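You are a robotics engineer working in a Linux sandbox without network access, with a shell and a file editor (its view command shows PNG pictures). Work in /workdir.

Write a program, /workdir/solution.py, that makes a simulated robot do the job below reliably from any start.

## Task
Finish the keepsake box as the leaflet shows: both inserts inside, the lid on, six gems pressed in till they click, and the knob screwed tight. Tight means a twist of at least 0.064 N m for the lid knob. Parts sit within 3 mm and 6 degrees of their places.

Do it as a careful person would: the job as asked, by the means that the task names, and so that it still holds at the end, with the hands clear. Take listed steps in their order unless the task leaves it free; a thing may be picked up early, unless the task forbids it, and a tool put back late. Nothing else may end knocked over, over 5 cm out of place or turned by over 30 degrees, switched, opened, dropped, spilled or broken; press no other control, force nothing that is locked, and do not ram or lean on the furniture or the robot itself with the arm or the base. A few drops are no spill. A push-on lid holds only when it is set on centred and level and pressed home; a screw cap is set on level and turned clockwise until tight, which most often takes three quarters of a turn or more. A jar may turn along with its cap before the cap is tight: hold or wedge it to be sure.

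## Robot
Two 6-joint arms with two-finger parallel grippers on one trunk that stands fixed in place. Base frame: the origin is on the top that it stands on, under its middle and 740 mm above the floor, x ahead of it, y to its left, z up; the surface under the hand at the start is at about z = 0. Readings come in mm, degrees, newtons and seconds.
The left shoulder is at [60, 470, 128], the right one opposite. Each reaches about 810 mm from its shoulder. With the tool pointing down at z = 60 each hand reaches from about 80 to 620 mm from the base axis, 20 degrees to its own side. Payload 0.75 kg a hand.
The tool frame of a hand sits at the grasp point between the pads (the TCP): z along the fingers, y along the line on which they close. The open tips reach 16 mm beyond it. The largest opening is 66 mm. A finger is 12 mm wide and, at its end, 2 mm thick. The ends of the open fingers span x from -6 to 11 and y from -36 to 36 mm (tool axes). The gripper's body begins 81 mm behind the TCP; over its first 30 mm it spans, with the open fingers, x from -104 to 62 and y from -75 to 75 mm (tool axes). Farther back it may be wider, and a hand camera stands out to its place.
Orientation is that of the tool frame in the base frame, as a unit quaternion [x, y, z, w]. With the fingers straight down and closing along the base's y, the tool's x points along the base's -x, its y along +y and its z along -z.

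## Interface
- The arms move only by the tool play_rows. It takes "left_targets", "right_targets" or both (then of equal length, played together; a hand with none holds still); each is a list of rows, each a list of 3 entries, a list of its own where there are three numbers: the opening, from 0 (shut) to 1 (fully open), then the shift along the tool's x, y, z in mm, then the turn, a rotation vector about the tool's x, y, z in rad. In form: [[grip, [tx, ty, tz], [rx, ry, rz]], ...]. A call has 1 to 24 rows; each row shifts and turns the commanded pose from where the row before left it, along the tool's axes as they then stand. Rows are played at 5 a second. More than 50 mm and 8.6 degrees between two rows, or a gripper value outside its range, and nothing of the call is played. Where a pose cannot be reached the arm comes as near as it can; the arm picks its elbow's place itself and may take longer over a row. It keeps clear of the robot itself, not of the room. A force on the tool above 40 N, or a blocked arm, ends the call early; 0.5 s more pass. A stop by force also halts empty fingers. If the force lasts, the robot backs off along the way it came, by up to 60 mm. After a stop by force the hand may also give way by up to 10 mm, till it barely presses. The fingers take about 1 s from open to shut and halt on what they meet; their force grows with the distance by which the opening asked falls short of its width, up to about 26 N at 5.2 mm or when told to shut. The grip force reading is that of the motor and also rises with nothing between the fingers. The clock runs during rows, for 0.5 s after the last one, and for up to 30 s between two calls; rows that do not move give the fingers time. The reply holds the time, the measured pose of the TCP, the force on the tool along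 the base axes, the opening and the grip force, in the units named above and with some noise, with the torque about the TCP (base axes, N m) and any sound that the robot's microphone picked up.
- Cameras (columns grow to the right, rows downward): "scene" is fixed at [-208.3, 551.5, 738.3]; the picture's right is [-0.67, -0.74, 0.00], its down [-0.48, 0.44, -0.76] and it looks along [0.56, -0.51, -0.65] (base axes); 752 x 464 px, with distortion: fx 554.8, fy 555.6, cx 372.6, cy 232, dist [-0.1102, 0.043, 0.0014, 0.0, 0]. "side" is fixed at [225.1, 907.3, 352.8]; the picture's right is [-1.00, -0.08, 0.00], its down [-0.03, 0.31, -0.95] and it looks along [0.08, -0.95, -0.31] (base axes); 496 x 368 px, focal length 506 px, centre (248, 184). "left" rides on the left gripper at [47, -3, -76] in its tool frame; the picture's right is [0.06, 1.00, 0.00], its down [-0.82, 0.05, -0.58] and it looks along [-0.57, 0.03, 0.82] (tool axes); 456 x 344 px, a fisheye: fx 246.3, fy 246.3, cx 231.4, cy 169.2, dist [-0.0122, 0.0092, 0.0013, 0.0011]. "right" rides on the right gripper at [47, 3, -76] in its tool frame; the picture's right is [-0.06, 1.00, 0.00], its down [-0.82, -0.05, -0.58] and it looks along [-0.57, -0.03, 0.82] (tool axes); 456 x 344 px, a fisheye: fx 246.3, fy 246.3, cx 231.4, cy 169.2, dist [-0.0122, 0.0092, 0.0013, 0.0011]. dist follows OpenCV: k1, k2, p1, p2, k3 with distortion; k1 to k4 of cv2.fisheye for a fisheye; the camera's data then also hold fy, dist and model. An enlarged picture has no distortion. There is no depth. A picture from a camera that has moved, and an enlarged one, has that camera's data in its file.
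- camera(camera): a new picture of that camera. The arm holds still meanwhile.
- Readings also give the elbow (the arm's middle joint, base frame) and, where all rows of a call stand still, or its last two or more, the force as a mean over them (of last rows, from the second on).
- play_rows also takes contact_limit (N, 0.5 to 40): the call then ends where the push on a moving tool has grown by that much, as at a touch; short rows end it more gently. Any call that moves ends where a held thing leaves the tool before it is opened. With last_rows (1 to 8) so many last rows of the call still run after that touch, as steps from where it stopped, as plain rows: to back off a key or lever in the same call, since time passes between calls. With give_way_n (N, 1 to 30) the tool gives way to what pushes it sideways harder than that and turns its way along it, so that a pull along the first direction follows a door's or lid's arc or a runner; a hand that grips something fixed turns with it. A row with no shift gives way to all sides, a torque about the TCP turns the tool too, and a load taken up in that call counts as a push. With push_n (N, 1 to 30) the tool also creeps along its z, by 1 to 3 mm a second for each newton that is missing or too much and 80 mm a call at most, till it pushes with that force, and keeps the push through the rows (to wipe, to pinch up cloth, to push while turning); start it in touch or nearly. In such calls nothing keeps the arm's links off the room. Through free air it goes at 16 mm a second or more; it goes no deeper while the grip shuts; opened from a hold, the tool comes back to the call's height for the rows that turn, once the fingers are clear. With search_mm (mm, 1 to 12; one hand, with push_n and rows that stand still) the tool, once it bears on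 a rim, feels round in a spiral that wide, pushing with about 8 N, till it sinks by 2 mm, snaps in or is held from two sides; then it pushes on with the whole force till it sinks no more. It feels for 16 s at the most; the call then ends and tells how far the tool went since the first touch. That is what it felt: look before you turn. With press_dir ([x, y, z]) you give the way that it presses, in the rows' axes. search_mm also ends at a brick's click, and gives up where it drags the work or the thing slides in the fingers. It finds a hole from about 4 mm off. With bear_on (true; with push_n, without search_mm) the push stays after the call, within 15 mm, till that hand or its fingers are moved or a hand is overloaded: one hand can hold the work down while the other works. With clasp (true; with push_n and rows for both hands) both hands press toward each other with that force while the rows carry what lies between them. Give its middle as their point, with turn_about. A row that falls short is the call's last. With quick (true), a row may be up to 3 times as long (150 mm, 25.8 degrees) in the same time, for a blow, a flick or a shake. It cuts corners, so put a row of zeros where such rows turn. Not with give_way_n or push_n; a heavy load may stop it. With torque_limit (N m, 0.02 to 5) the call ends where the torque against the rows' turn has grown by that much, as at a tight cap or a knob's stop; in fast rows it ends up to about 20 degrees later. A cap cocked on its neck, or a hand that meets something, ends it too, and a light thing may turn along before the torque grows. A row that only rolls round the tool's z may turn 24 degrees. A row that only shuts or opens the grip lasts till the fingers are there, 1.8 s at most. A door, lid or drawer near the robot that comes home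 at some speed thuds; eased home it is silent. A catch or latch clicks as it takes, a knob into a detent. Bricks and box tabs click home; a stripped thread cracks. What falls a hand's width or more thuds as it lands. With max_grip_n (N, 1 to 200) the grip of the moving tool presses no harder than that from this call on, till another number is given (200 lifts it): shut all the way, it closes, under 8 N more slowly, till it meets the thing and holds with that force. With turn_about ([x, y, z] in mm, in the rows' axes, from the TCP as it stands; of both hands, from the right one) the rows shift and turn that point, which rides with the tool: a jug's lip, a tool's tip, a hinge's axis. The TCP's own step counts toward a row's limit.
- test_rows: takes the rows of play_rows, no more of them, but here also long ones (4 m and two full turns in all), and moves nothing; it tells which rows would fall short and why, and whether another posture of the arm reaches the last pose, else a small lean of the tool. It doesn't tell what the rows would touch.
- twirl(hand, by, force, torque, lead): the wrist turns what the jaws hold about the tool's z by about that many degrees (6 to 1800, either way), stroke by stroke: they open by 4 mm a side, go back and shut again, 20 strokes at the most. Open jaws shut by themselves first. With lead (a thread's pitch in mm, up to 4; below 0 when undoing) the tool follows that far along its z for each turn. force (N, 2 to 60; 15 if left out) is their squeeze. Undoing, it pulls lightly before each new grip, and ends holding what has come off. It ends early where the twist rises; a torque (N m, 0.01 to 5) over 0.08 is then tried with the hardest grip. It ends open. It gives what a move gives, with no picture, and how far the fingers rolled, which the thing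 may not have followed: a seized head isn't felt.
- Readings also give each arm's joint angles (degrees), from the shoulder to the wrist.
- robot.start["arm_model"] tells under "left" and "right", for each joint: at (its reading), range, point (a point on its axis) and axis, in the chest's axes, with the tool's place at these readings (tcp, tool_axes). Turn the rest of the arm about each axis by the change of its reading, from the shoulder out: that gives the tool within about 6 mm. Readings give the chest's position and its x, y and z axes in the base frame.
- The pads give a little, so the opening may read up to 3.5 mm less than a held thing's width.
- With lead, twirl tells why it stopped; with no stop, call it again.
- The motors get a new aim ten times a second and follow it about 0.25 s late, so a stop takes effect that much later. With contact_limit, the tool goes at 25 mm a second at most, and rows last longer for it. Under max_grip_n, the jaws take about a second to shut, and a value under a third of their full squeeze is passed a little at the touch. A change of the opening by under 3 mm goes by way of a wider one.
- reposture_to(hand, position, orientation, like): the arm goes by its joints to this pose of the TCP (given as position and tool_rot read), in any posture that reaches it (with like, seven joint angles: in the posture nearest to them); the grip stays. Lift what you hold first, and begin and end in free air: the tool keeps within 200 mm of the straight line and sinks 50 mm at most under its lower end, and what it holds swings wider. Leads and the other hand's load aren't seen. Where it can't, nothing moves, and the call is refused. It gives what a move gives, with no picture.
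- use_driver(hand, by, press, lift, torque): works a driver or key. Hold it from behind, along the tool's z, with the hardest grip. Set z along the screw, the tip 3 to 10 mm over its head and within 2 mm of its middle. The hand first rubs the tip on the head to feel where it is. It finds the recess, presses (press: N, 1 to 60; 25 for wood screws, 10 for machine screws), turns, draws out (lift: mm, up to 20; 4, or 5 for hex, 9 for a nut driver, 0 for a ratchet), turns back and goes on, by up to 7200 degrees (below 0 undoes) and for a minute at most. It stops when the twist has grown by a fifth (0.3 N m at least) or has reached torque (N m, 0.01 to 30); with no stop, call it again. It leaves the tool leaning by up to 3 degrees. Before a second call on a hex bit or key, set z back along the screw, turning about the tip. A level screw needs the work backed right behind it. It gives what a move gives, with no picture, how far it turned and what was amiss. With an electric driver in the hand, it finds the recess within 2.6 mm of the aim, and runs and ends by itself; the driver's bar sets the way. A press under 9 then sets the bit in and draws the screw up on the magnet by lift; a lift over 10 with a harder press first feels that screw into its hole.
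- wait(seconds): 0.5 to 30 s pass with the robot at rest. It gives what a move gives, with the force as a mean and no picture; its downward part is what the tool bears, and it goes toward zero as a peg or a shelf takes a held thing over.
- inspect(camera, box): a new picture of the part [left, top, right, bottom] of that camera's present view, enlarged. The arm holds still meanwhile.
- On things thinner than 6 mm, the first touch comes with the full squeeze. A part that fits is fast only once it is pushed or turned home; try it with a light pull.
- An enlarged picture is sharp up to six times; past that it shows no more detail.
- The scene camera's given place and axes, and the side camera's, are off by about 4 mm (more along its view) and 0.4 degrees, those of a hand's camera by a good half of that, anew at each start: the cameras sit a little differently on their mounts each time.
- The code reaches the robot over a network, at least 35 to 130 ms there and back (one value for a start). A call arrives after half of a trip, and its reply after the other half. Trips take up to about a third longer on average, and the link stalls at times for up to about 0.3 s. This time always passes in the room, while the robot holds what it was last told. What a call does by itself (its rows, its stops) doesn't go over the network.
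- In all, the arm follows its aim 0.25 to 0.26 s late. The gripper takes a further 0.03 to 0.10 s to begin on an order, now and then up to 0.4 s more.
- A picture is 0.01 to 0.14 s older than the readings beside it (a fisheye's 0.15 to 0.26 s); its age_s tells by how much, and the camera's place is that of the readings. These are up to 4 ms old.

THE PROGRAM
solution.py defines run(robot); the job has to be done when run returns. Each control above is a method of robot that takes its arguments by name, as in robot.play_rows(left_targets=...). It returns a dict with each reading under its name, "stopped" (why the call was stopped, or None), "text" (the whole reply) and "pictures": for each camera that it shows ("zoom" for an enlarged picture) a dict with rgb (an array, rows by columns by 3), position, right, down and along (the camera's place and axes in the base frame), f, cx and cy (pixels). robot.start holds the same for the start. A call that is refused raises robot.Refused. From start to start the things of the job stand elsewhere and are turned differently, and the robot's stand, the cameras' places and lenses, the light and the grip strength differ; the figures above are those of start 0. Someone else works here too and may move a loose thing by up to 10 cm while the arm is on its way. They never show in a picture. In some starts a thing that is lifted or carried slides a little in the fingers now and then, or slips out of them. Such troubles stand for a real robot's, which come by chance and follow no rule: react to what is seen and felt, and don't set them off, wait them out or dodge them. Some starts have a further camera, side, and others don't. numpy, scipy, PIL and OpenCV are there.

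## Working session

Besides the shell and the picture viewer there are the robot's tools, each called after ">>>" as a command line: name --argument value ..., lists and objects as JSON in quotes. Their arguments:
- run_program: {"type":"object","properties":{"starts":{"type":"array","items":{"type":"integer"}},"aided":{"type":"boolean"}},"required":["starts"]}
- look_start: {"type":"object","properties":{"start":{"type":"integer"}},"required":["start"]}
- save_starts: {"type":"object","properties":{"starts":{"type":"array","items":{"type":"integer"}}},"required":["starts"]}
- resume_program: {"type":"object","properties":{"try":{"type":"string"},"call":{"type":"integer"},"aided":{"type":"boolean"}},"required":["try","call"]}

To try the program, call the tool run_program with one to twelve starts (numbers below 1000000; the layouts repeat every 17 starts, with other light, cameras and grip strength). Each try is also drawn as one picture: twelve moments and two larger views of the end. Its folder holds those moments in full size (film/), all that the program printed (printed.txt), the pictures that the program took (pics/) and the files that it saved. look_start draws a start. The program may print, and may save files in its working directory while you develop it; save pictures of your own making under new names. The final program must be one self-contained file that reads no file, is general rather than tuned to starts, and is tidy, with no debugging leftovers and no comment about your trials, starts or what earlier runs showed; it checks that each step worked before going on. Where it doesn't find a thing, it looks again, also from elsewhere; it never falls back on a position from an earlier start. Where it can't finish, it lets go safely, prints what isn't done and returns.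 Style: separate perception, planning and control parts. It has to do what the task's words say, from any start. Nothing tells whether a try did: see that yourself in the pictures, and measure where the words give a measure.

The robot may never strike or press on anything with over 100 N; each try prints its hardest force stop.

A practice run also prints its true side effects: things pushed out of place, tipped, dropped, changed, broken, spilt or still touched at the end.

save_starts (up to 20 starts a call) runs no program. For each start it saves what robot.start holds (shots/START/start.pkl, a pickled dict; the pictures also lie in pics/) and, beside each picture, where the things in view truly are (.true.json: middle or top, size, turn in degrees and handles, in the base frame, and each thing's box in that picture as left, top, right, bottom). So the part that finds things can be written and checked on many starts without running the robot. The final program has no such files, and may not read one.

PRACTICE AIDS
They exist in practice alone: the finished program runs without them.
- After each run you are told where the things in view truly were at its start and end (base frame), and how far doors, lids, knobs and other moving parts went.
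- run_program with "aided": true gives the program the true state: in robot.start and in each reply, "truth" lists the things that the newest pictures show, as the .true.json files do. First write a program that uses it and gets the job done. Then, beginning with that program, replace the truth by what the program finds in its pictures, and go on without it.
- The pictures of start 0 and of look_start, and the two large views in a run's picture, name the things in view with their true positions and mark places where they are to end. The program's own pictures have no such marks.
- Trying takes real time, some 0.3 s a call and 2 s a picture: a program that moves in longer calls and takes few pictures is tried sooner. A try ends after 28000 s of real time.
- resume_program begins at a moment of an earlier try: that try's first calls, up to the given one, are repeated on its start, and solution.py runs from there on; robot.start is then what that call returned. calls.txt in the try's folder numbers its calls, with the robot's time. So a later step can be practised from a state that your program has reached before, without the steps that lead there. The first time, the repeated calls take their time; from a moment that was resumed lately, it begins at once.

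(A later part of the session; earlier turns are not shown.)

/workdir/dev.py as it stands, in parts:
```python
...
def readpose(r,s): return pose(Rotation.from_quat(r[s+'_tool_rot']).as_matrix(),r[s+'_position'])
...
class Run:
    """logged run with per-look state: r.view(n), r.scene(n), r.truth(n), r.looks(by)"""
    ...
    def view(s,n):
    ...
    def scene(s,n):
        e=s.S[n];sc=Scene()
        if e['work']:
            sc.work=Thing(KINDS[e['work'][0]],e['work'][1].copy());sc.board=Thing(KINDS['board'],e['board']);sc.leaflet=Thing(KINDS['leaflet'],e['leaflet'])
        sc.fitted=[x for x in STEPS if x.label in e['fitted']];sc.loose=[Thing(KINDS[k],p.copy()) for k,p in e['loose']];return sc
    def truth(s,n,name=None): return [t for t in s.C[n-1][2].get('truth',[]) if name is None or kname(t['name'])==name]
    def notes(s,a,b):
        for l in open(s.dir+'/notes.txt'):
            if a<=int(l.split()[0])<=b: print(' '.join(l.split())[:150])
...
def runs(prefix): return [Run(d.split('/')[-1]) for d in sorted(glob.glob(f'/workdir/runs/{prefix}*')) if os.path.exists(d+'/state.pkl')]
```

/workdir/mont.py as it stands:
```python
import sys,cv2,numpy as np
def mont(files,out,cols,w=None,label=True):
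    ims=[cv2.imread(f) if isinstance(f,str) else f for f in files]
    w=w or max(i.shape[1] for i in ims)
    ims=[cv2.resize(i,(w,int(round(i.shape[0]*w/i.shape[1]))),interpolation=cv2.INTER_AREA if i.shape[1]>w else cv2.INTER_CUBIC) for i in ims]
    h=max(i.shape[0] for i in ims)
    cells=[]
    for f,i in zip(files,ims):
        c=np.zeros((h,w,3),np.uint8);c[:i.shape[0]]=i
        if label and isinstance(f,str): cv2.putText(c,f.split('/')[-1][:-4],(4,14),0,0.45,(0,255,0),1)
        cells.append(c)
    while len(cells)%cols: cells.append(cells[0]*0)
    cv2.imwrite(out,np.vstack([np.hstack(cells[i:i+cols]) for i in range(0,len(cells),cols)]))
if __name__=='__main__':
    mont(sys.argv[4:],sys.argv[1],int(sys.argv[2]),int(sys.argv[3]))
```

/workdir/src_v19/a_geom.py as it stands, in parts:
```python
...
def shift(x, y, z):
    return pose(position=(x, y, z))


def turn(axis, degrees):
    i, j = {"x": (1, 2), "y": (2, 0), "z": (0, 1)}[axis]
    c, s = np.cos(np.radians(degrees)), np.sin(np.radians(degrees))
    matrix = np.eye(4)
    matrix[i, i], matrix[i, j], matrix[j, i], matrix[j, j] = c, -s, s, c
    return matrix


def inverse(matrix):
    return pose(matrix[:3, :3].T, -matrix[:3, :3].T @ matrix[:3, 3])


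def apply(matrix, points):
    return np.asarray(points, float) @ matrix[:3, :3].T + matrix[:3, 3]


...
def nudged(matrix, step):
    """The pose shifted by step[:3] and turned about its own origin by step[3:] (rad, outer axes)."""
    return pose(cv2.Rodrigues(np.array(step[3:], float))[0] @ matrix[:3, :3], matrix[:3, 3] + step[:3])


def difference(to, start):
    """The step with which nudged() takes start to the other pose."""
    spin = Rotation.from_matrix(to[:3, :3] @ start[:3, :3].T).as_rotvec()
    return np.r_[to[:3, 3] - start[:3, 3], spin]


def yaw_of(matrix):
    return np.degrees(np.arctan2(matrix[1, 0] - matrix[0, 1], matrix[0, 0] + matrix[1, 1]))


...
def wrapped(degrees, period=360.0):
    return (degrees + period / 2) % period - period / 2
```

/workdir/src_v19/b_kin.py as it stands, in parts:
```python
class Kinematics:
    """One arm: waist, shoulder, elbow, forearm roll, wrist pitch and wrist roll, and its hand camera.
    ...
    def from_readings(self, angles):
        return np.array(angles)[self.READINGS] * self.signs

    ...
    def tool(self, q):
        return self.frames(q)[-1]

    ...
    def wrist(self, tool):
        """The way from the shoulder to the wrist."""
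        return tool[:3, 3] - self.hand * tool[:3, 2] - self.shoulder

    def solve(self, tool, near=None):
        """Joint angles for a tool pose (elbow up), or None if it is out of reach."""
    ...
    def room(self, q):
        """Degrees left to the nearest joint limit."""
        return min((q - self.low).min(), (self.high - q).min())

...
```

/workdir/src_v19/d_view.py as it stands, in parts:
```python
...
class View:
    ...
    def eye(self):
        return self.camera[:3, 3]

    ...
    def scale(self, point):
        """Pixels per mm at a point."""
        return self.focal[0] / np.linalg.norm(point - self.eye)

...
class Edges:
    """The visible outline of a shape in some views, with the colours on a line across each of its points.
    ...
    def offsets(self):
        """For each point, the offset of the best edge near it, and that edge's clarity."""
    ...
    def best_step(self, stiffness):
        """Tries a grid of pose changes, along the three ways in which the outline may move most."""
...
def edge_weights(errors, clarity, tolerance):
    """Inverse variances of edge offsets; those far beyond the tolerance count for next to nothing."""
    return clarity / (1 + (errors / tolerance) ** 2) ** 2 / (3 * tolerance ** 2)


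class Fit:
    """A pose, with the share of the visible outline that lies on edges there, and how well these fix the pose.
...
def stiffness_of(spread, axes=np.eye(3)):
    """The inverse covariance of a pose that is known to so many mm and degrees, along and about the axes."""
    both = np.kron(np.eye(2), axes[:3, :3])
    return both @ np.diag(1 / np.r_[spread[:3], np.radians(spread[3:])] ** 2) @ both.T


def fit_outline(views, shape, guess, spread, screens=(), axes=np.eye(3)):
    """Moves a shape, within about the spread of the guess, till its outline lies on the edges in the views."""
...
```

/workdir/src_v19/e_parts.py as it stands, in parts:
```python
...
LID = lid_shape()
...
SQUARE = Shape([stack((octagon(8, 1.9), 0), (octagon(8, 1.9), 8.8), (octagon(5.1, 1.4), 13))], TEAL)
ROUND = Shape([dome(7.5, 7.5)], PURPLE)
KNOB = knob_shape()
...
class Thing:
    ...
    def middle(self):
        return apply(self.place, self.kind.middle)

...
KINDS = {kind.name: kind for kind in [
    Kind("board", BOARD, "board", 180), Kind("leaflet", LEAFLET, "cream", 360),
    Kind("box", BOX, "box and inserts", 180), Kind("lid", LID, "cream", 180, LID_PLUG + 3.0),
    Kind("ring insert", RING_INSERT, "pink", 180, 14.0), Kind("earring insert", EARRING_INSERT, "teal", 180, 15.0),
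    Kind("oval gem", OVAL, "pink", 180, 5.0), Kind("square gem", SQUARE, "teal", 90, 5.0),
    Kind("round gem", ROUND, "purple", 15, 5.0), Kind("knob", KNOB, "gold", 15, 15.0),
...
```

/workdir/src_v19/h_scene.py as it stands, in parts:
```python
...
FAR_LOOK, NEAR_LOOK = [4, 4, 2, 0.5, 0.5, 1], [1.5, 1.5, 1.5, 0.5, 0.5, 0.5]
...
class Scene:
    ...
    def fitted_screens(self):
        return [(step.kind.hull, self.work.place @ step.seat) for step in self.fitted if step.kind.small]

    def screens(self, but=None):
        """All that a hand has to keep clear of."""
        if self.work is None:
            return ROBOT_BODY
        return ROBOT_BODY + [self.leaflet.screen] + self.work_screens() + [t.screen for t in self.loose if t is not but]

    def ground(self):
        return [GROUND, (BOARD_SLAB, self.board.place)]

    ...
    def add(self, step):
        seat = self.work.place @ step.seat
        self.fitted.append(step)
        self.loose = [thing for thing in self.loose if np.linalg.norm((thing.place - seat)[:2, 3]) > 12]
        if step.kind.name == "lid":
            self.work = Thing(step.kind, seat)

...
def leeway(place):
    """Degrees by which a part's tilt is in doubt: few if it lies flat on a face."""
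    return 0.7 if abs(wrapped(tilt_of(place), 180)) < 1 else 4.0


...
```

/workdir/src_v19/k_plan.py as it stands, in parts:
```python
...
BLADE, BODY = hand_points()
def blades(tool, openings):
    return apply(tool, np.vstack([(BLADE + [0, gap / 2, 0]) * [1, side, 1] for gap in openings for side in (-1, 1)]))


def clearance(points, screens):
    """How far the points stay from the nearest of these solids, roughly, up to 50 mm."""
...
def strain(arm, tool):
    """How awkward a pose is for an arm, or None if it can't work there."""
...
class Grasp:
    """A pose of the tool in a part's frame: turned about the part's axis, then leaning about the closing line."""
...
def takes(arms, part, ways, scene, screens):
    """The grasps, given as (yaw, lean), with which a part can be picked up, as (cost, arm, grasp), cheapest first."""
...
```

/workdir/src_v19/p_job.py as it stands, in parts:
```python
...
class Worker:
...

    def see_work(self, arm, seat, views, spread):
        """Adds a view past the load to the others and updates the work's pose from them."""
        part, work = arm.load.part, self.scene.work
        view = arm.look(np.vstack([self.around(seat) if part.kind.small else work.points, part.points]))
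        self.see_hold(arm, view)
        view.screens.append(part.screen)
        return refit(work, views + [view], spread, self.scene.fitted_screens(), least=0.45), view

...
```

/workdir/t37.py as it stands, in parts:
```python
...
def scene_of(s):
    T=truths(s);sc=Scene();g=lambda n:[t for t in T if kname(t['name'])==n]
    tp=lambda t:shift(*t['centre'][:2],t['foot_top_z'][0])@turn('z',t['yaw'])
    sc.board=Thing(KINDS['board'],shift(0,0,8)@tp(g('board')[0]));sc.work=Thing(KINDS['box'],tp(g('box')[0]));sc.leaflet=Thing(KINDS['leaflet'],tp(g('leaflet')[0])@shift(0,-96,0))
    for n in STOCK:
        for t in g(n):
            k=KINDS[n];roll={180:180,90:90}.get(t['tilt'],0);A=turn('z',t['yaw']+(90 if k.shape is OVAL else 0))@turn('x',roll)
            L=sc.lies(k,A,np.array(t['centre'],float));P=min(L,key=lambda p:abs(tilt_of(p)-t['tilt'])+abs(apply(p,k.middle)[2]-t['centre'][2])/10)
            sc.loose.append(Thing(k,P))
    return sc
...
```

View /workdir/runs/019_start79/film.png

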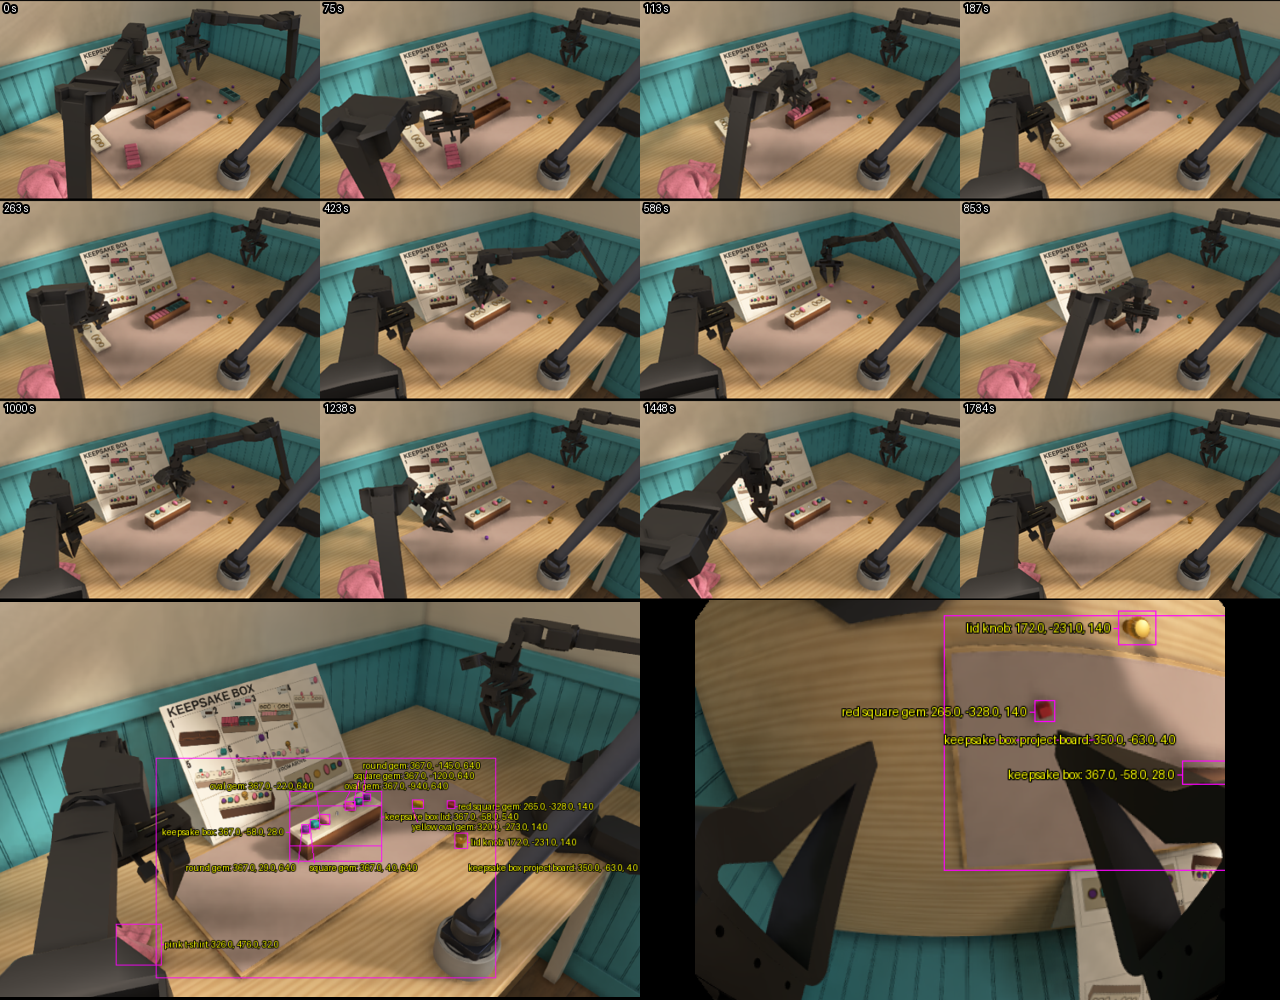

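```bash
cd /workdir && python3 - <<'E'
from dev import *
rows=[]
for r in runs('019')+runs('018'):
    K={s:Kinematics(r.st,s) for s in('left','right')}
    for i,(n,kw,x) in enumerate(r.C):
        for s in K:
            if s+'_targets' in kw and isinstance(x,dict):
                T=readpose(x,s);q=K[s].from_readings(x[s+'_joint angles']);w=K[s].wrist(T)
                base=shift(*K[s].shoulder[:2],0);B=apply(T,BODY)-K[s].shoulder;low=B[B[:,2]<50]
                rad=np.hypot(low[:,0],low[:,1]).min() if len(low) else 999
                rows.append((np.linalg.norm(w),rad,np.linalg.norm(B,axis=1).min(),r.name[-2:],i+1,'OUT' if 'out of reach' in x['text'] else '',q.round(),T[:3,3].round()))
seen=set()
for x in sorted(rows,key=lambda x:x[0]):
    k=(x[3],x[4]//25,x[5])
    if k not in seen and x[0]<275: seen.add(k);print('%.0f rad %.0f body %.0f'%x[:3],*x[3:])
print(K['right'].low,K['right'].high)
E
```

```text
180 rad 62 body 65 68 616  [  44.  -25.  157.  -26.   33. -140.] [ 246. -359.   40.]
181 rad 62 body 65 68 629  [  43.  -25.  156.  -25.   34. -142.] [ 245. -359.   42.]
189 rad 75 body 76 68 767 OUT [  59.  -20.  155.  -43.   47. -108.] [ 240. -361.   48.]
191 rad 126 body 129 58 67  [ 56. -27. 154.  -2.  29.  12.] [ 194. -279.   55.]
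192 rad 82 body 83 68 676  [  59.  -18.  154.  -42.   46. -106.] [ 240. -356.   39.]
192 rad 82 body 83 68 673  [  59.  -20.  154.  -42.   46. -106.] [ 241. -353.   46.]
192 rad 82 body 83 68 675 OUT [  59.  -18.  154.  -42.   46. -106.] [ 240. -356.   39.]
195 rad 82 body 83 68 723 OUT [  58.  -18.  154.  -40.   45. -110.] [ 239. -353.   38.]
205 rad 86 body 89 58 32  [-26. -30. 152.   2.  53. -63.] [219. 398.  60.]
205 rad 94 body 94 79 573 OUT [  -7.  -14.  152.   43.   72. -139.] [ 202. -358.   73.]
207 rad 91 body 91 58 37 OUT [-26. -24. 151.   2.  53. -62.] [215. 400.  46.]
208 rad 95 body 95 79 706 OUT [  -8.  -14.  151.   42.   72. -138.] [ 203. -360.   73.]
209 rad 98 body 98 79 606 OUT [  -7.  -13.  151.   42.   71. -138.] [ 206. -360.   70.]
210 rad 98 body 98 79 673 OUT [  -8.  -13.  151.   42.   72. -138.] [ 206. -361.   72.]
211 rad 130 body 130 77 237  [ 21. -16. 150.   7.  36. -91.] [ 264. -376.   28.]
211 rad 99 body 99 79 639 OUT [  -8.  -12.  150.   42.   72. -138.] [ 206. -362.   70.]
211 rad 124 body 125 83 213  [ 58. -20. 150.   0.  44.  17.] [ 167. -298.   36.]
212 rad 79 body 80 68 765  [  57.  -22.  150.  -34.   55. -121.] [ 237. -366.   66.]
212 rad 91 body 92 79 574  [  -7.  -19.  150.   42.   77. -135.] [ 198. -357.   94.]
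215 rad 82 body 83 68 721  [  58.  -21.  150.  -34.   56. -121.] [ 236. -362.   66.]
216 rad 93 body 94 79 707  [  -8.  -18.  150.   41.   77. -134.] [ 200. -360.   93.]
217 rad 94 body 95 79 674  [  -8.  -18.  149.   41.   77. -134.] [ 201. -360.   94.]
219 rad 95 body 96 79 607  [  -8.  -18.  149.   41.   77. -133.] [ 202. -360.   95.]
219 rad 95 body 97 79 640  [  -8.  -17.  149.   40.   78. -134.] [ 202. -361.   94.]
225 rad 121 body 123 67 92  [-22. -22. 148.   1.  50. -47.] [246. 397.  52.]
228 rad 160 body 160 71 443  [  -5.   -8.  147.   65.   53. -124.] [ 312. -346.   70.]
228 rad 165 body 166 77 153  [  13.   -6.  147.   67.   49. -128.] [ 273. -277.   58.]
231 rad 146 body 149 74 344  [ 32. -15. 146.  -1.  42.  42.] [ 255. -349.   38.]
232 rad 131 body 132 76 110  [-31. -16. 146.  -4.  49.  55.] [234. 354.  41.]
233 rad 130 body 133 59 111  [-31. -20. 146.  -4.  49.  55.] [239. 350.  55.]
233 rad 163 body 162 69 301  [-40.  -6. 146. -94.  23. 113.] [271. 189.  63.]
237 rad 168 body 175 76 322  [ 67.  -6. 145. -67.  44. 120.] [ 285. -264.   59.]
238 rad 137 body 137 77 622  [   6.   -2.  145.   46.   66. -144.] [ 221. -320.   48.]
238 rad 164 body 166 74 449  [  46.   -5.  145.   82.   29. -116.] [ 220. -168.   61.]
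241 rad 178 body 178 76 272  [-24.  -4. 144. -68.  52. 127.] [241. 232.  66.]
247 rad 173 body 174 76 277  [-113.   -2.  143.   60.   53. -132.] [ 91. 186.  52.]
250 rad 148 body 150 74 350  [ 32. -16. 142.  -2.  54.  43.] [ 246. -360.   56.]
251 rad 150 body 150 74 239  [146.   1. 142. -47.  67. 145.] [ -20. -253.   48.]
253 rad 170 body 171 74 503  [ 49. -13. 142.  -1.  45.   1.] [ 223. -286.   48.]
255 rad 165 body 170 68 448  [ 51. -14. 142.   1.  46. -38.] [ 214. -278.   51.]
255 rad 167 body 170 68 450  [ 50. -13. 141.   2.  45. -39.] [ 215. -278.   47.]
256 rad 147 body 150 64 130  [ 57. -15. 141.  -6.  50. 138.] [ 202. -280.   57.]
259 rad 180 body 185 71 245  [101.   1. 141. -90.  29. 125.] [ 87. -99.  53.]
260 rad 156 body 159 83 30  [-30. -15. 140.  -3.  49.  58.] [267. 339.  62.]
263 rad 203 body 204 69 452  [-102.    0.  140.   67.   48. -129.] [134. 154.  58.]
265 rad 173 body 174 57 33  [-66. -10. 139.   0.  48.  44.] [162. 243.  43.]
265 rad 170 body 173 74 30  [-66. -14. 139.   0.  48.  44.] [164. 238.  63.]
268 rad 151 body 152 68 269  [ -59.    1.  139.   40.   72. -142.] [260. 371.  55.]
268 rad 184 body 186 77 259  [ 31. -11. 139.  -1.  46.  -0.] [ 283. -339.   50.]
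268 rad 184 body 187 74 451  [ 31. -23. 139.  42.  56. -62.] [ 221. -244.  140.]
269 rad 197 body 200 76 487  [ 54.   7. 138. -80.  36. 124.] [ 353. -261.   26.]
270 rad 173 body 177 67 30  [-62. -12. 138.   2.  52.  36.] [177. 255.  58.]
270 rad 178 body 180 69 30  [-28. -12. 138.  -2.  49.  42.] [282. 344.  58.]
271 rad 165 body 166 77 222  [ 24. -16. 138.   0.  56.  24.] [ 273. -374.   75.]
271 rad 199 body 199 83 275  [-18.  -0. 138. -62.  55. 125.] [283. 247.  70.]
271 rad 178 body 180 79 71  [ 19. -12. 138.  -0.  51.  28.] [ 297. -390.   57.]
272 rad 179 body 181 52 30  [-28. -12. 138.  -2.  49.  43.] [283. 346.  58.]
272 rad 201 body 198 71 282  [  18.    2.  138.   87.   30. -113.] [ 382. -261.   62.]
272 rad 179 body 180 62 65  [ 19. -12. 138.  -1.  51.  28.] [ 297. -391.   58.]
273 rad 171 body 173 74 493  [ 47. -14. 138.  -1.  54.  17.] [ 227. -294.   68.]
273 rad 181 body 182 79 76  [ 19.  -7. 138.  -2.  51.  28.] [ 294. -395.   38.]
274 rad 182 body 183 68 317  [ -0.  -7. 138.   7.  45. -59.] [328. 486.  40.]
275 rad 145 body 151 64 92  [ 41. -22. 137.   0.  67.  -2.] [215. 607. 103.]
[-175. -104.    2. -175. -105. -175.] [175.  70. 178. 175. 126. 175.]
```

```bash
cd /workdir && python3 - <<'E'
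from dev import *
r=Run('019_start68');r.notes(184,193);r.notes(563,625)
r=Run('019_start69');r.notes(494,501);
E
```

```text
184 REPLY left snap None []
184 tip press [-0.87 0.69 1.17 -0.06 -0.16 0.13] 1
189 examine oval gem right [0.58 0.61 0.44] [ 0.1 179.9 85.8]
193 side right [1.42 1.18 0.68]
193 lies [ 528.81 -207.84 5.81] 0.10 136.17
193 SETBACK the right oval gem no hand can take the oval gem where it lies
563 fit lid 0.67 0.59 205 [ 0.11 -0.02 2.36 -0.2 -0.03 -0.05]
564 poised 1 0.62 [-0.22 -0.2 0.39]
567 REPLY right snap None []
567 tip press [ 0.14 1.24 0.37 -0.3 0.03 0.39] 1
570 SETBACK the knob the knob isn't where it was
594 work 0.72 0.63 [372.32 37.46 42.37] -90.87
594 found spare red gem 0.90 [ 266. -228. 4.]
594 found knob 0.75 [ 240. -360. 4.]
594 found spare yellow gem 0.64 [ 322. -172. 4.]
594 found oval gem 0.46 [328. 484. 4.]
601 tie [0.84 0.87] [1.53 0.46 3.78] [3.49 0.84 3.69]
601 seated knob [0.05] 195 [ 0.91 -0.18 1.45 0.08 0.3 -0.01] [0. 0.]
601 SEATED? the knob False [245.0, -367.0, 11.0] 74 -37.00
605 examine knob right [0.3 0.37 0.35] [ 0.08 179.94 72.28]
609 side right [0.55 0.6 0.98]
609 lies [ 246.74 -368.19 12.95] 72.28 -77.24
609 PLAN the knob right 285 -57 False 11.12 [290.44 -13.67 10.04] 15.00
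613 fit knob 0.50 0.41 243 [-1.09 3.95 -0.9 6.81 3.22 7.82]
614 poised 1 2.01 [ 0.62 -0.23 -0.51]
615 fit knob 0.54 0.42 555 [-0.93 -0.96 -2.93 3.39 -1.86 -0.41]
616 poised 1 0.74 [ 0.31 -0.16 0.13]
622 lowered [ 1.2 2.08 4.54 1.01 -0.62 0.28]
623 gripped 19.20 23.55
625 fit knob 0.24 0.15 228 [-3.34 -1.08 -0.25 0.43 -1.15 -0.81]
625 SETBACK the knob the knob isn't where it was
498 examine round gem right [0.6 0.59 0.45] [ 0.16 179.87 92.36]
501 side right [1.49 1.26 0.79]
501 lies [ 479.03 -264.49 13.18] 0.16 -1.24
501 SETBACK the right round gem no hand can take the round gem where it lies
```

```bash
cd /workdir && cat >> dev.py <<'E'
class FakeArm:
    def __init__(s,r,n,side):
        e=[x for k,x in r.S.items() if k<=n and x['side']==side][-1];s.side=side;s.model=Kinematics(r.st,side);s.model.offsets,s.model.mount=e['offsets'],e['mount'];s.q=s.aim=e['q'];s.parked=False;s.load=None
def arms_at(r,n): return [FakeArm(r,n,s) for s in('left','right')]
E
python3 - <<'E'
from dev import *
for nm,n,k,p,yaw,st in (('019_start68',193,'oval gem',(528.81,-207.84,0),136.17,4),('019_start69',501,'round gem',(479.03,-264.49,7),0,8)):
    r=Run(nm);sc=r.scene(n);A=arms_at(r,n);part=min([t for t in sc.loose if t.kind.name==k],key=lambda t:np.linalg.norm(t.middle-p));part.place=shift(*p)@turn('z',yaw)
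    print(sc.leaflet.place[:3,3],yaw_of(sc.leaflet.place),sc.board.place[:3,3],[t['centre'] for t in r.truth(n) if 'leaf' in t['name'] or 'board' in t['name']])
    S=sc.screens(part)
    for yaw in range(0,360,180 if 'oval' in k else 90):
        for lean in (-24,-12,0,12,24):
            g=Grasp(part.kind,yaw,lean,4);T=part.place@g.hold
            print(yaw,lean,strain(A[1],T),'span %.0f'%np.linalg.norm(A[1].model.wrist(shift(0,0,35)@T)),'ground %.1f room %.1f'%(clearance(blades(T,(g.opening,)),sc.ground()),g.room(T,S)))
    F=takes(A,part,[(y,l) for y in range(0,360,180 if 'oval' in k else 15) for l in range(-45,46,6)],sc,S);print([(round(c,1),g.yaw,g.lean) for c,a,g in F[:8]])
E
```

```text
[514.  40.   0.] -90.0 [353.92  37.89   8.  ] [[600.0, 37.0, 133.0], [350.0, 37.0, 4.0]]
0 -24 2.0953837292263784 span 578 ground 3.3 room -2.2
0 -12 0.7499229827845455 span 564 ground 4.2 room -3.7
0 0 0.26994541087662727 span 551 ground 5.0 room -3.9
0 12 0.2471866688526987 span 539 ground 4.2 room -1.3
0 24 0.2206928446852855 span 529 ground 3.3 room 4.4
180 -24 0.22740219275326537 span 530 ground 3.3 room 4.4
180 -12 0.2010339817643378 span 541 ground 4.2 room -4.0
180 0 0.17852381597245862 span 553 ground 5.0 room -7.4
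180 12 0.7812805072339959 span 566 ground 4.2 room -7.9
180 24 2.154999938110692 span 580 ground 3.3 room -6.8
[(np.float64(6.1), 0, 15), (np.float64(6.4), 180, -21), (np.float64(6.4), 0, 21), (np.float64(7.2), 180, -21), (np.float64(7.2), 0, 21), (np.float64(7.3), 0, 27), (np.float64(7.4), 180, -27), (np.float64(7.9), 0, 15)]
[508.  90.   0.] -90.0 [348.86  87.85   8.  ] [[350.0, 87.0, 4.0], [600.0, 87.0, 133.0]]
0 -24 0.11560335512899327 span 409 ground 2.3 room 45.0
0 -12 0.07786961159671653 span 449 ground 3.2 room 45.0
0 0 0.05982572489151677 span 488 ground 4.0 room 45.0
0 12 0.05104254612534346 span 526 ground 3.2 room 45.0
0 24 0.4193670636729823 span 561 ground 2.3 room 45.0
90 -24 0.23144672690018286 span 451 ground 2.3 room 45.0
90 -12 0.19396899715908267 span 468 ground 3.2 room 45.0
90 0 0.1639463336098351 span 487 ground 4.0 room 45.0
90 12 0.1426161838615623 span 506 ground 3.2 room 45.0
90 24 0.12905057423296265 span 526 ground 2.3 room 33.1
180 -24 1.46883059671417 span 557 ground 2.3 room 45.0
180 -12 1.3373134040772583 span 521 ground 3.2 room 45.0
180 0 0.9638633308167861 span 483 ground 4.0 room 45.0
180 12 0.3707131227440258 span 443 ground 3.2 room 45.0
180 24 0.3315015739167063 span 404 ground 2.3 room 45.0
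270 -24 0.3199999178068465 span 523 ground 2.3 room 45.0
270 -12 0.30611591642447367 span 504 ground 3.2 room 45.0
270 0 0.2844001679250335 span 484 ground 4.0 room 45.0
270 12 0.2539602415529449 span 466 ground 3.2 room 45.0
270 24 0.21615888971117145 span 449 ground 2.3 room 45.0
[(np.float64(0.4), 30, 3), (np.float64(0.4), 30, -3), (np.float64(0.4), 15, 3), (np.float64(0.4), 15, -3), (np.float64(0.4), 45, 3), (np.float64(0.4), 45, -3), (np.float64(0.4), 0, 3), (np.float64(0.4), 0, -3)]
```

```bash
cd /workdir && python3 - <<'E'
from dev import *
r=Run('019_start77')
for l in open(r.dir+'/notes.txt'):
    w=l.split()
    if 335<=int(w[0])<=473 and w[1] in('examine','side','lies','PLAN','gripped','hold','set'):
        n=int(w[0]);x=' '.join(w)[:120]
        if w[1]=='examine': x+=' T '+str([(t['centre'],t['tilt']) for t in r.truth(n,'square gem') if t['centre'][2]<40])
        print(x)
r=Run('019_start79');r.notes(520,532)
for n in range(535,544):
    nm,kw,x=r.C[n-1];print(n,x['right_position'],x['right_wrist_force'],x['right_grip_width'],[(t['centre'],t['tilt']) for t in r.truth(n,'round gem')])
E
```

```text
339 examine square gem right [0.77 0.69 0.71] [ 0.38 179.6 92.81] T [([531.0, -314.0, 6.0], 180)]
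342 side right [1.29 1.26 1.13]
345 side right [1.82 1.91 1.7 ]
350 side right [2.26 2.5 2.15]
350 lies [ 530.21 -313.07 1.88] 179.60 57.40
350 PLAN the right square gem right 270 -177 False 33.56 [ 451.63 -204.5 21. ] 180.00
364 gripped 14.50 16.00
366 hold [-0.86 -0.19 -0.69 -0.07 -0.15 0.14] 14.50
372 set down [ 0.13 -1.52 -2.38 -0.35 -0.24 -0.21]
376 examine square gem right [0.61 0.64 0.76] [ 0.11 179.91 88.57] T [([454.0, -209.0, 14.0], 180)]
379 side right [1.08 1.43 1.16]
379 lies [ 451.64 -206.61 12.27] 179.91 40.85
379 PLAN the right square gem right 0 -141 False 26.36 [ 451.63 -210.92 17.28] 99.00
392 gripped 14.50 16.00
394 hold [-4.56 -0.99 2.26 -0.34 3.46 -0.13] 14.50
401 set down [ 0.57 -0.21 1.18 0.46 0.14 -0.17]
406 examine square gem right [0.29 0.3 0.56] [ 0.02 179.86 91.26] T [([452.0, -214.0, 16.0], 90)]
409 side right [0.83 0.65 1.1 ]
409 lies [ 447.36 -213.55 16.91] 91.26 -90.50
409 PLAN the right square gem right 270 -51 False 10.45 [ 451.63 -205.52 9.25] 9.00
418 gripped 11.90 16.00
420 hold [-0.87 0.92 -2.08 -0.21 -5.72 -0.41] 11.90
425 set down [ 1.03 1.76 4.56 0.68 -0.27 -0.19]
430 examine square gem right [0.36 0.38 0.61] [ 0.02 179.93 95.14] T [([455.0, -208.0, 16.0], 90)]
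433 side right [0.7 0.62 1.29]
433 lies [ 451.57 -205.39 14.83] 95.14 92.16
433 PLAN the right square gem right 270 -93 False 17.66 [ 431.66 -190.98 16. ] 90.00
442 gripped 14.50 16.00
444 hold [-0.36 -0.26 -0.68 0.26 0.09 0.26] 14.50
451 set down [ 1.57 -0.75 -1.15 -0.25 0.13 -0.02]
455 examine square gem right [0.41 0.41 0.78] [ 0.01 180. 90.03] T [([436.0, -189.0, 16.0], 90)]
455 lies [ 432.57 -185.41 13.95] 90.03 -179.03
455 PLAN the right square gem right 270 -57 False 14.75 [ 431.66 -186.16 10.07] 15.00
463 gripped 14.50 16.00
465 hold [ 1.86 0.09 0.67 -1.45 2.21 -0.71] 14.50
471 set down [-0.4 2.25 0.64 1.09 0.45 -0.47]
520 REPLY left snap None []
524 examine round gem right [0.6 0.58 0.52] [ 0.05 179.89 91.72]
528 side right [1.46 1.23 1.03]
528 lies [ 338.22 -487.47 5.63] 0.05 -1.84
528 PLAN the right round gem right 0 0 True 0.12 [ 369.58 -144.44 58.23] 0.17
532 fit round gem 0.69 0.47 150 [ 2.35 -0.03 -4.48 0.07 -0.64 0.1 ]Traceback (most recent call last):
  File "<stdin>", line 11, in <module>
KeyError: 'right_position'
```

```bash
cd /workdir && python3 - <<'E'
from dev import *
r=Run('019_start79')
for n in range(530,545):
    nm,kw,x=r.C[n-1]
    if 'right_position' in x: print(n,x['right_position'],x['right_wrist_force'],x['right_grip_width'],x['right_joint angles'][1],len(kw.get('right_targets',[])))
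    else: e=r.S[n];v=r.view(n);print(n,v.tool[:3,3],[(t['centre'],t['tilt']) for t in r.truth(n,'round gem')])
print(r.C[541][2]['stopped'])
for r in runs('019'):
    print(r.name[-2:],*['%.1f'%float(l.replace('[','[ ').split()[5]) for l in open(r.dir+'/notes.txt') if ' lowered ' in l])
E
```

```text
530 [337.5, -487.2, 80.8] [0.3, 0.5, 4.2] 28.3 -6.7 24
531 [337.7, -487.3, 63.1] [0.3, 0.2, 3.2] 28.3 -4.7 4
532 [ 342.91 -484.37   65.73] [([332.0, -490.0, 6.0], 0), ([367.0, 29.0, 64.0], 0)]
533 [343.4, -486.1, 30.1] [-0.1, -0.6, 0.1] 28.3 -1.7 18
534 [345.2, -490.3, 32.8] [2.0, -1.4, -1.1] 28.3 -1.9 17
535 [ 350.53 -488.09   35.66] [([332.0, -490.0, 6.0], 0), ([367.0, 29.0, 64.0], 0)]
536 [342.9, -489.4, 23.0] [0.0, -0.2, 2.7] 28.3 0.1 7
537 [340.2, -490.0, 16.5] [-4.6, -0.3, 8.3] 28.3 1.6 6
538 [340.2, -490.0, 16.5] [-3.8, -1.2, 15.0] 28.3 1.7 5
539 [340.2, -489.9, 16.4] [-8.0, -0.5, 16.2] 28.3 1.8 5
540 [340.2, -489.9, 16.3] [-7.7, 0.7, 22.3] 28.3 1.8 5
541 [340.2, -489.9, 16.3] [-11.8, -0.7, 27.3] 28.3 1.8 5
542 [340.5, -488.9, 16.4] [-1.2, 1.1, -0.4] 13.6 1.8 3
543 [336.6, -488.6, 51.6] [0.6, 0.2, -6.0] 13.6 -3.2 8
544 [ 341.8  -485.69   54.07] [([328.0, -488.0, 42.0], 1), ([367.0, 29.0, 64.0], 0)]
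stopped in row 1 (right hand): the force on the tool passed its limit at 40 N (the readings are from after the stop); the commanded pose is now the measured one
68 0.2 -0.1 -2.5 -0.8 -0.8 0.2 0.1 0.6 1.8 4.5 20.0
69 0.0 0.2 -0.1 0.9 0.1 -0.5 0.6 0.7 -0.9 0.8 0.4 -0.5
71 -1.5 0.6 -0.7 -1.9 -0.7 -0.1 -0.2 -0.0 -0.5 0.8 -1.5 0.3
74 -0.3 0.7 -0.3 -1.5 -1.4 0.5 -0.4 -2.2 0.5 -0.4 -0.8 0.1 0.6 -1.4
76 -1.6 -1.9 0.2 -1.8 0.2 0.3 -2.2 -0.7 -1.1 0.2 -0.0 -0.0 3.6 -1.3 0.6 0.2
77 -1.0 -0.8 -0.1 -0.6 -0.7 0.4 -1.3 0.1 0.4 -1.7 4.7 0.3 -0.4 0.7 -0.7 -1.5 0.3 1.5 -0.9 -0.1
79 -1.4 0.5 0.3 -0.8 -0.5 0.8 -2.1 -0.6 -0.5 -0.1 -0.3 0.2 1.6
83 0.2 -0.7 -0.2 0.3 -0.1 -2.5 -1.9 -0.7 -1.4 0.3 -1.4 -0.7
```

```bash
cd /workdir && cat > t50.py <<'E'
from dev import *
import collections
D=collections.defaultdict(list)
for r in runs('019'):
    L=[l.replace('[',' ').replace(']',' ').split() for l in open(r.dir+'/notes.txt')]
    for i,w in enumerate(L):
        if w[1]=='PLAN':
            lies=L[i-1];z,tilt=float(lies[4]),float(lies[5]);F=[x for x in L[i:i+9] if x[1]=='fit'][:2]
            if tilt>3 or len(F)<2: continue
            name=' '.join(F[0][2:-9]);k=KINDS[name];n=int(F[0][0]);T=min(r.truth(n,name),key=lambda t:np.linalg.norm(np.array(t['centre'][:2])-[float(lies[2]),float(lies[3])]))
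            nominal=(8 if T['foot_top_z'][0]>4 else 0)+k.middle[2]
            H=[x for x in L[i:i+12] if x[1]=='hold'][:1]
            D[name].append((z-nominal,float(F[0][-4]),float(F[1][-4]),z-nominal+float(F[0][-4])+float(F[1][-4]),float(H[0][4]) if H else 0))
for k,v in D.items(): v=np.array(v);print('%-15s'%k,len(v),'examine,fit1,fit2,total,hold: mean',v.mean(0),'sd',v.std(0),'total',np.sort(v[:,3]).round())
E
python3 t50.py
```

```text
ring insert     8 examine,fit1,fit2,total,hold: mean [ 2.86  1.28  0.1   4.24 -0.17] sd [2.02 2.2  0.52 0.87 1.1 ] total [3. 3. 4. 4. 4. 5. 5. 5.]
earring insert  7 examine,fit1,fit2,total,hold: mean [ 1.02  0.16  0.03  1.21 -0.71] sd [0.64 0.34 0.1  0.56 1.17] total [0. 1. 1. 1. 1. 2. 2.]
lid             8 examine,fit1,fit2,total,hold: mean [ 1.29  0.25 -0.02  1.53 -0.84] sd [0.53 0.43 0.25 0.67 0.92] total [1. 1. 1. 1. 2. 2. 2. 2.]
oval gem        22 examine,fit1,fit2,total,hold: mean [-0.52  0.43  1.11  1.02 -1.41] sd [1.35 1.42 1.2  1.31 1.78] total [-1. -1. -0. -0. -0.  0.  0.  0.  0.  0.  1.  1.  1.  1.  2.  2.  2.  2.  2.  3.  3.  5.]
square gem      20 examine,fit1,fit2,total,hold: mean [-1.37  0.42  0.8  -0.16  1.19] sd [0.79 0.8  0.39 0.77 1.09] total [-2. -1. -1. -1. -1. -1. -1. -0. -0. -0. -0. -0.  0.  0.  0.  0.  1.  1.  1.  1.]
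round gem       22 examine,fit1,fit2,total,hold: mean [-0.63 -1.14 -0.23 -2.   -0.4 ] sd [0.77 1.61 1.74 2.08 1.9 ] total [-7. -5. -5. -4. -4. -4. -3. -3. -2. -2. -2. -2. -2. -1. -1. -0. -0. -0.  0.  0.  1.  1.]
knob            11 examine,fit1,fit2,total,hold: mean [-0.34  0.07  0.2  -0.08 -0.89] sd [0.48 1.05 1.33 0.73 0.96] total [-2. -1. -1. -0. -0.  0.  0.  0.  0.  1.  1.]
```

```bash
cd /workdir && sed -n '/def offsets/,/^def edge_weights/p' src/d_view.py | head -20; cat > t51.py <<'E'
from dev import *
import dev,collections
def fit7(views, shape, guess, spread, screens=(), axes=np.eye(3)):
    stiffness, search = stiffness_of(spread, axes), 2.5 * max(spread[:3])
    edges = Edges(views, shape, guess, search, screens)
    if len(edges.slope) < 12:
        return Fit(guess)
    place, settled = nudged(guess, edges.best_step(stiffness)), 0
    search = min(search / 3, 2 + search / 8)
    sc=max(view.scale(place[:3, 3]) for view in views)
    prior=np.zeros((7,7));prior[:6,:6]=stiffness;prior[6,6]=1/(FR*sc)**2
    step=np.zeros(7)
    while settled < 3:
        edges = Edges(views, shape, place, search, screens)
        offset, clarity = edges.offsets()
        slope=np.c_[edges.slope,np.ones(len(offset))]
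        step[:6]=0;drift = np.r_[difference(guess, place),MU*sc if shape in(ROUND,) else MU*sc/2 if shape in (SQUARE,KNOB) else 0]
        for width in (0.6, 0.4, 0.3, 0.2):
            weight = edge_weights(offset - slope @ step, clarity, max(width * edges.reach, 0.9))
            information = (slope * weight[:, None]).T @ slope
            step = np.linalg.solve(information + prior, slope.T @ (weight * offset) + prior @ drift)
        place = nudged(place, step[:6])
        settled += edges.reach <= RCH
        search *= 0.65
    return Fit(place, edges.slope, clarity * np.exp(-0.5 * ((offset - slope @ step) / 1.3) ** 2), information[:6,:6])
FR,MU,ZS,RCH=map(float,sys.argv[1:5])
if FR: dev.fit_outline=fit_outline=fit7
D=collections.defaultdict(list)
for r in runs('019'):
    N=sorted(r.S);by=[r.S[n]['by'] for n in N]
    for i in range(len(N)-5):
        if by[i:i+5]!=['pick','pick','pick','see_work','see_work']: continue
        a,b,c,d,e=N[i:i+5];name=r.S[c]['load'][0];k=KINDS[name]
        if not k.small: continue
        sc=r.scene(a);V=[r.view(n) for n in (a,b,c,d,e)]
        part=min([t for t in sc.loose if t.kind is k],key=lambda t:np.linalg.norm(t.middle-V[1].tool[:3,3]))
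        T=min(r.truth(a,name),key=lambda t:np.linalg.norm(np.array(t['centre'][:2])-part.middle[:2]));foot=8 if T['foot_top_z'][0]>4 else 0
        if FR: part.place=shift(*(V[0].eye-part.middle)*(foot+1.3-part.place[2,3])/(V[0].eye-part.middle)[2])@part.place
        dbt=leeway(part.place);m=V[0].model;side=r.S[a]['side']
        part.place=fit_outline(V[:1],k.shape,part.place,[4,4,2*ZS,dbt,dbt,3]).place
        part.place=fit_outline(V[:2],k.shape,part.place,[1.5,1.5,2*ZS,dbt,dbt,2]).place
        z=part.place[2,3]-foot
        origin=m.tool(Kinematics(r.st,side).solve(readpose(r.C[c-4][2],side),near=V[1].q)) if side+'_position' in r.C[c-4][2] else None
        if origin is None: continue
        hold=inverse(part.place)@origin
        for v in V[2:]:
            part.place=fit_outline([v],k.shape,v.tool@inverse(hold),[2,1,1.5*ZS,1,3,1.5],axes=v.tool).place;hold=inverse(part.place)@v.tool
        sc=r.scene(e);v=V[-1];v.screens.append(part.screen);W=fit_outline([v],LID,sc.work.place,NEAR_LOOK,sc.fitted_screens()).place
        G=min(r.truth(e,name),key=lambda t:np.linalg.norm(np.array(t['centre'])-part.middle));L=r.truth(e,'lid')
        if not L: continue
        L=L[0];est=inverse(W)@np.r_[part.middle,1];true=apply(turn('z',-L['yaw']-wrapped(yaw_of(W)-L['yaw'])+wrapped(yaw_of(W)-L['yaw'],180)),np.array(G['centre'])-[*L['centre'][:2],42])
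        err=v.tool[:3,:3].T@W[:3,:3]@(est[:3]-true)
        D[name].append((z,*err))
print(sys.argv[1:])
for k,v in D.items(): v=np.array(v);print('%-11s'%k,len(v),'z, tool xyz err: mean',v.mean(0),'sd',v.std(0),'max',np.abs(v).max(0))
E
export OMP_NUM_THREADS=1; (python3 t51.py 0 0 1 3 > /tmp/a.txt 2>&1 & python3 t51.py 0.25 0 0.5 3 > /tmp/b.txt 2>&1; wait; cat /tmp/a.txt /tmp/b.txt)
```

```text
    def offsets(self):
        """For each point, the offset of the best edge near it, and that edge's clarity."""
        steps, rows = np.arange(-self.reach, self.reach + 1), np.arange(len(self.slope))
        best = np.argmax(self.fall * np.exp(-0.5 * (steps / (1.2 * self.reach)) ** 2), axis=1)
        window = self.colours[rows[:, None], best[:, None] + np.arange(1, 8)]
        contrast = window[:, :1] - window[:, -1:]
        share = ((window - window[:, -1:]) * contrast).sum(-1) / ((contrast ** 2).sum(-1) + 1.0)
        return steps[best] - 3.5 + np.clip(share, 0, 1).sum(axis=1), self.clarity[rows, best]

    def best_step(self, stiffness):
        """Tries a grid of pose changes, along the three ways in which the outline may move most."""
        root = np.linalg.cholesky(np.linalg.inv(stiffness))
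        _, gains, ways = np.linalg.svd(self.slope @ root / np.sqrt(len(self.slope) / 2), full_matrices=False)
        cell = max(self.reach / 10, 1.0)
        counts = np.minimum(2.5 * gains[:3], self.reach) // cell
        grid = np.stack(np.meshgrid(*[np.arange(-n, n + 1) * cell / (g + 1e-9) for n, g in zip(counts, gains)]), -1)
        grid = grid.reshape(-1, 3)
        steps = grid @ ways[:3] @ root.T
        strength = ndimage.maximum_filter1d(np.sqrt(np.clip(self.fall - 0.03, 0, 0.4)), 2 * int(cell / 2) + 1, axis=1)
        strength = np.pad(strength, ((0, 0), (1, 1)))
['0', '0', '1', '3']
oval gem    15 z, tool xyz err: mean [ 1.13 -2.07 -0.01  2.74] sd [1.44 0.84 0.57 0.94] max [5.01 3.45 0.96 4.2 ]
square gem  16 z, tool xyz err: mean [-0.1  -1.56 -0.27  4.45] sd [0.8  0.68 0.51 0.93] max [1.88 2.74 1.65 6.15]
round gem   16 z, tool xyz err: mean [-2.04 -2.32 -0.27  4.01] sd [1.77 1.66 0.86 3.15] max [4.86 4.96 1.6  8.93]
knob        6 z, tool xyz err: mean [-0.21 -0.44 -0.12  1.68] sd [0.41 0.4  0.62 0.41] max [0.79 0.93 1.04 2.44]
['0.25', '0', '0.5', '3']
oval gem    15 z, tool xyz err: mean [ 1.   -1.68 -0.02  2.02] sd [1.07 1.05 0.56 1.62] max [3.54 2.88 0.82 4.02]
square gem  16 z, tool xyz err: mean [ 0.97 -0.19 -0.19  1.27] sd [1.49 1.11 0.56 1.7 ] max [3.15 1.83 1.64 3.99]
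round gem   16 z, tool xyz err: mean [ 1.59 -0.41 -0.22  0.73] sd [1.3  0.61 0.7  1.15] max [4.15 1.65 1.44 2.68]
knob        6 z, tool xyz err: mean [ 0.45 -0.63 -0.12  2.31] sd [0.45 0.64 0.72 0.71] max [0.89 1.73 1.25 3.34]
```

```bash
cd /workdir && export OMP_NUM_THREADS=1; sed -i 's/^        D\[name\].append((z,\*err))/        D[name].append((z,*err))\n        if len(sys.argv)>5 and len(D[name]) in (2,7,11) and name!="knob":\n            im=bgr(v);v.screens.pop();draw(v,k.shape,part.place,im);cx,cy=v.pixels(part.middle)[0].astype(int);IM.append(cv2.getRectSubPix(im,(170,170),(int(cx),int(cy))));print(name,err)/; s/^D=collections/IM=[];D=collections/' t51.py; echo "if IM: mont(IM,'v/a.png',5,300)" >> t51.py; rm -f v/a.png; (python3 t51.py 0.25 0 0.2 3 x > /tmp/a.txt 2>&1 & python3 t51.py 0.5 0 0.4 4 > /tmp/b.txt 2>&1; wait; cat /tmp/a.txt /tmp/b.txt)
```

```text
square gem [ 1.52 -0.15 -0.49]
round gem [-0.14 -0.87  0.51]
oval gem [-1.81  0.16  2.42]
oval gem [-0.81 -0.42  0.67]
square gem [-0.16  0.81  2.35]
round gem [-1.23 -0.3   1.32]
oval gem [ 0.43 -0.66 -1.52]
square gem [ 0.11 -0.35 -0.1 ]
round gem [-0.55  1.31 -0.21]
['0.25', '0', '0.2', '3', 'x']
oval gem    15 z, tool xyz err: mean [ 1.25 -1.4  -0.    1.52] sd [0.19 0.92 0.52 1.4 ] max [1.7  2.79 0.8  3.67]
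square gem  16 z, tool xyz err: mean [ 1.31  0.2  -0.21  0.5 ] sd [0.39 0.93 0.57 1.42] max [2.   1.78 1.63 2.88]
round gem   16 z, tool xyz err: mean [ 1.28 -0.63 -0.2   1.03] sd [0.21 0.53 0.7  0.95] max [1.67 1.48 1.34 2.95]
knob        6 z, tool xyz err: mean [ 1.18 -0.19 -0.13  1.55] sd [0.08 0.64 0.71 0.79] max [1.27 1.04 1.21 2.59]
['0.5', '0', '0.4', '4']
oval gem    15 z, tool xyz err: mean [ 1.03 -1.48  0.01  1.73] sd [0.58 0.97 0.53 1.59] max [2.37 2.94 0.8  3.81]
square gem  16 z, tool xyz err: mean [ 1.28  0.16 -0.22  0.45] sd [1.19 1.12 0.56 1.91] max [3.09 2.03 1.64 3.63]
round gem   16 z, tool xyz err: mean [ 1.61 -0.49 -0.21  0.71] sd [0.98 0.48 0.71 1.05] max [3.4  1.52 1.47 2.52]
knob        6 z, tool xyz err: mean [ 0.87 -0.44 -0.1   2.17] sd [0.35 0.7  0.74 0.91] max [1.29 1.55 1.28 3.07]
```

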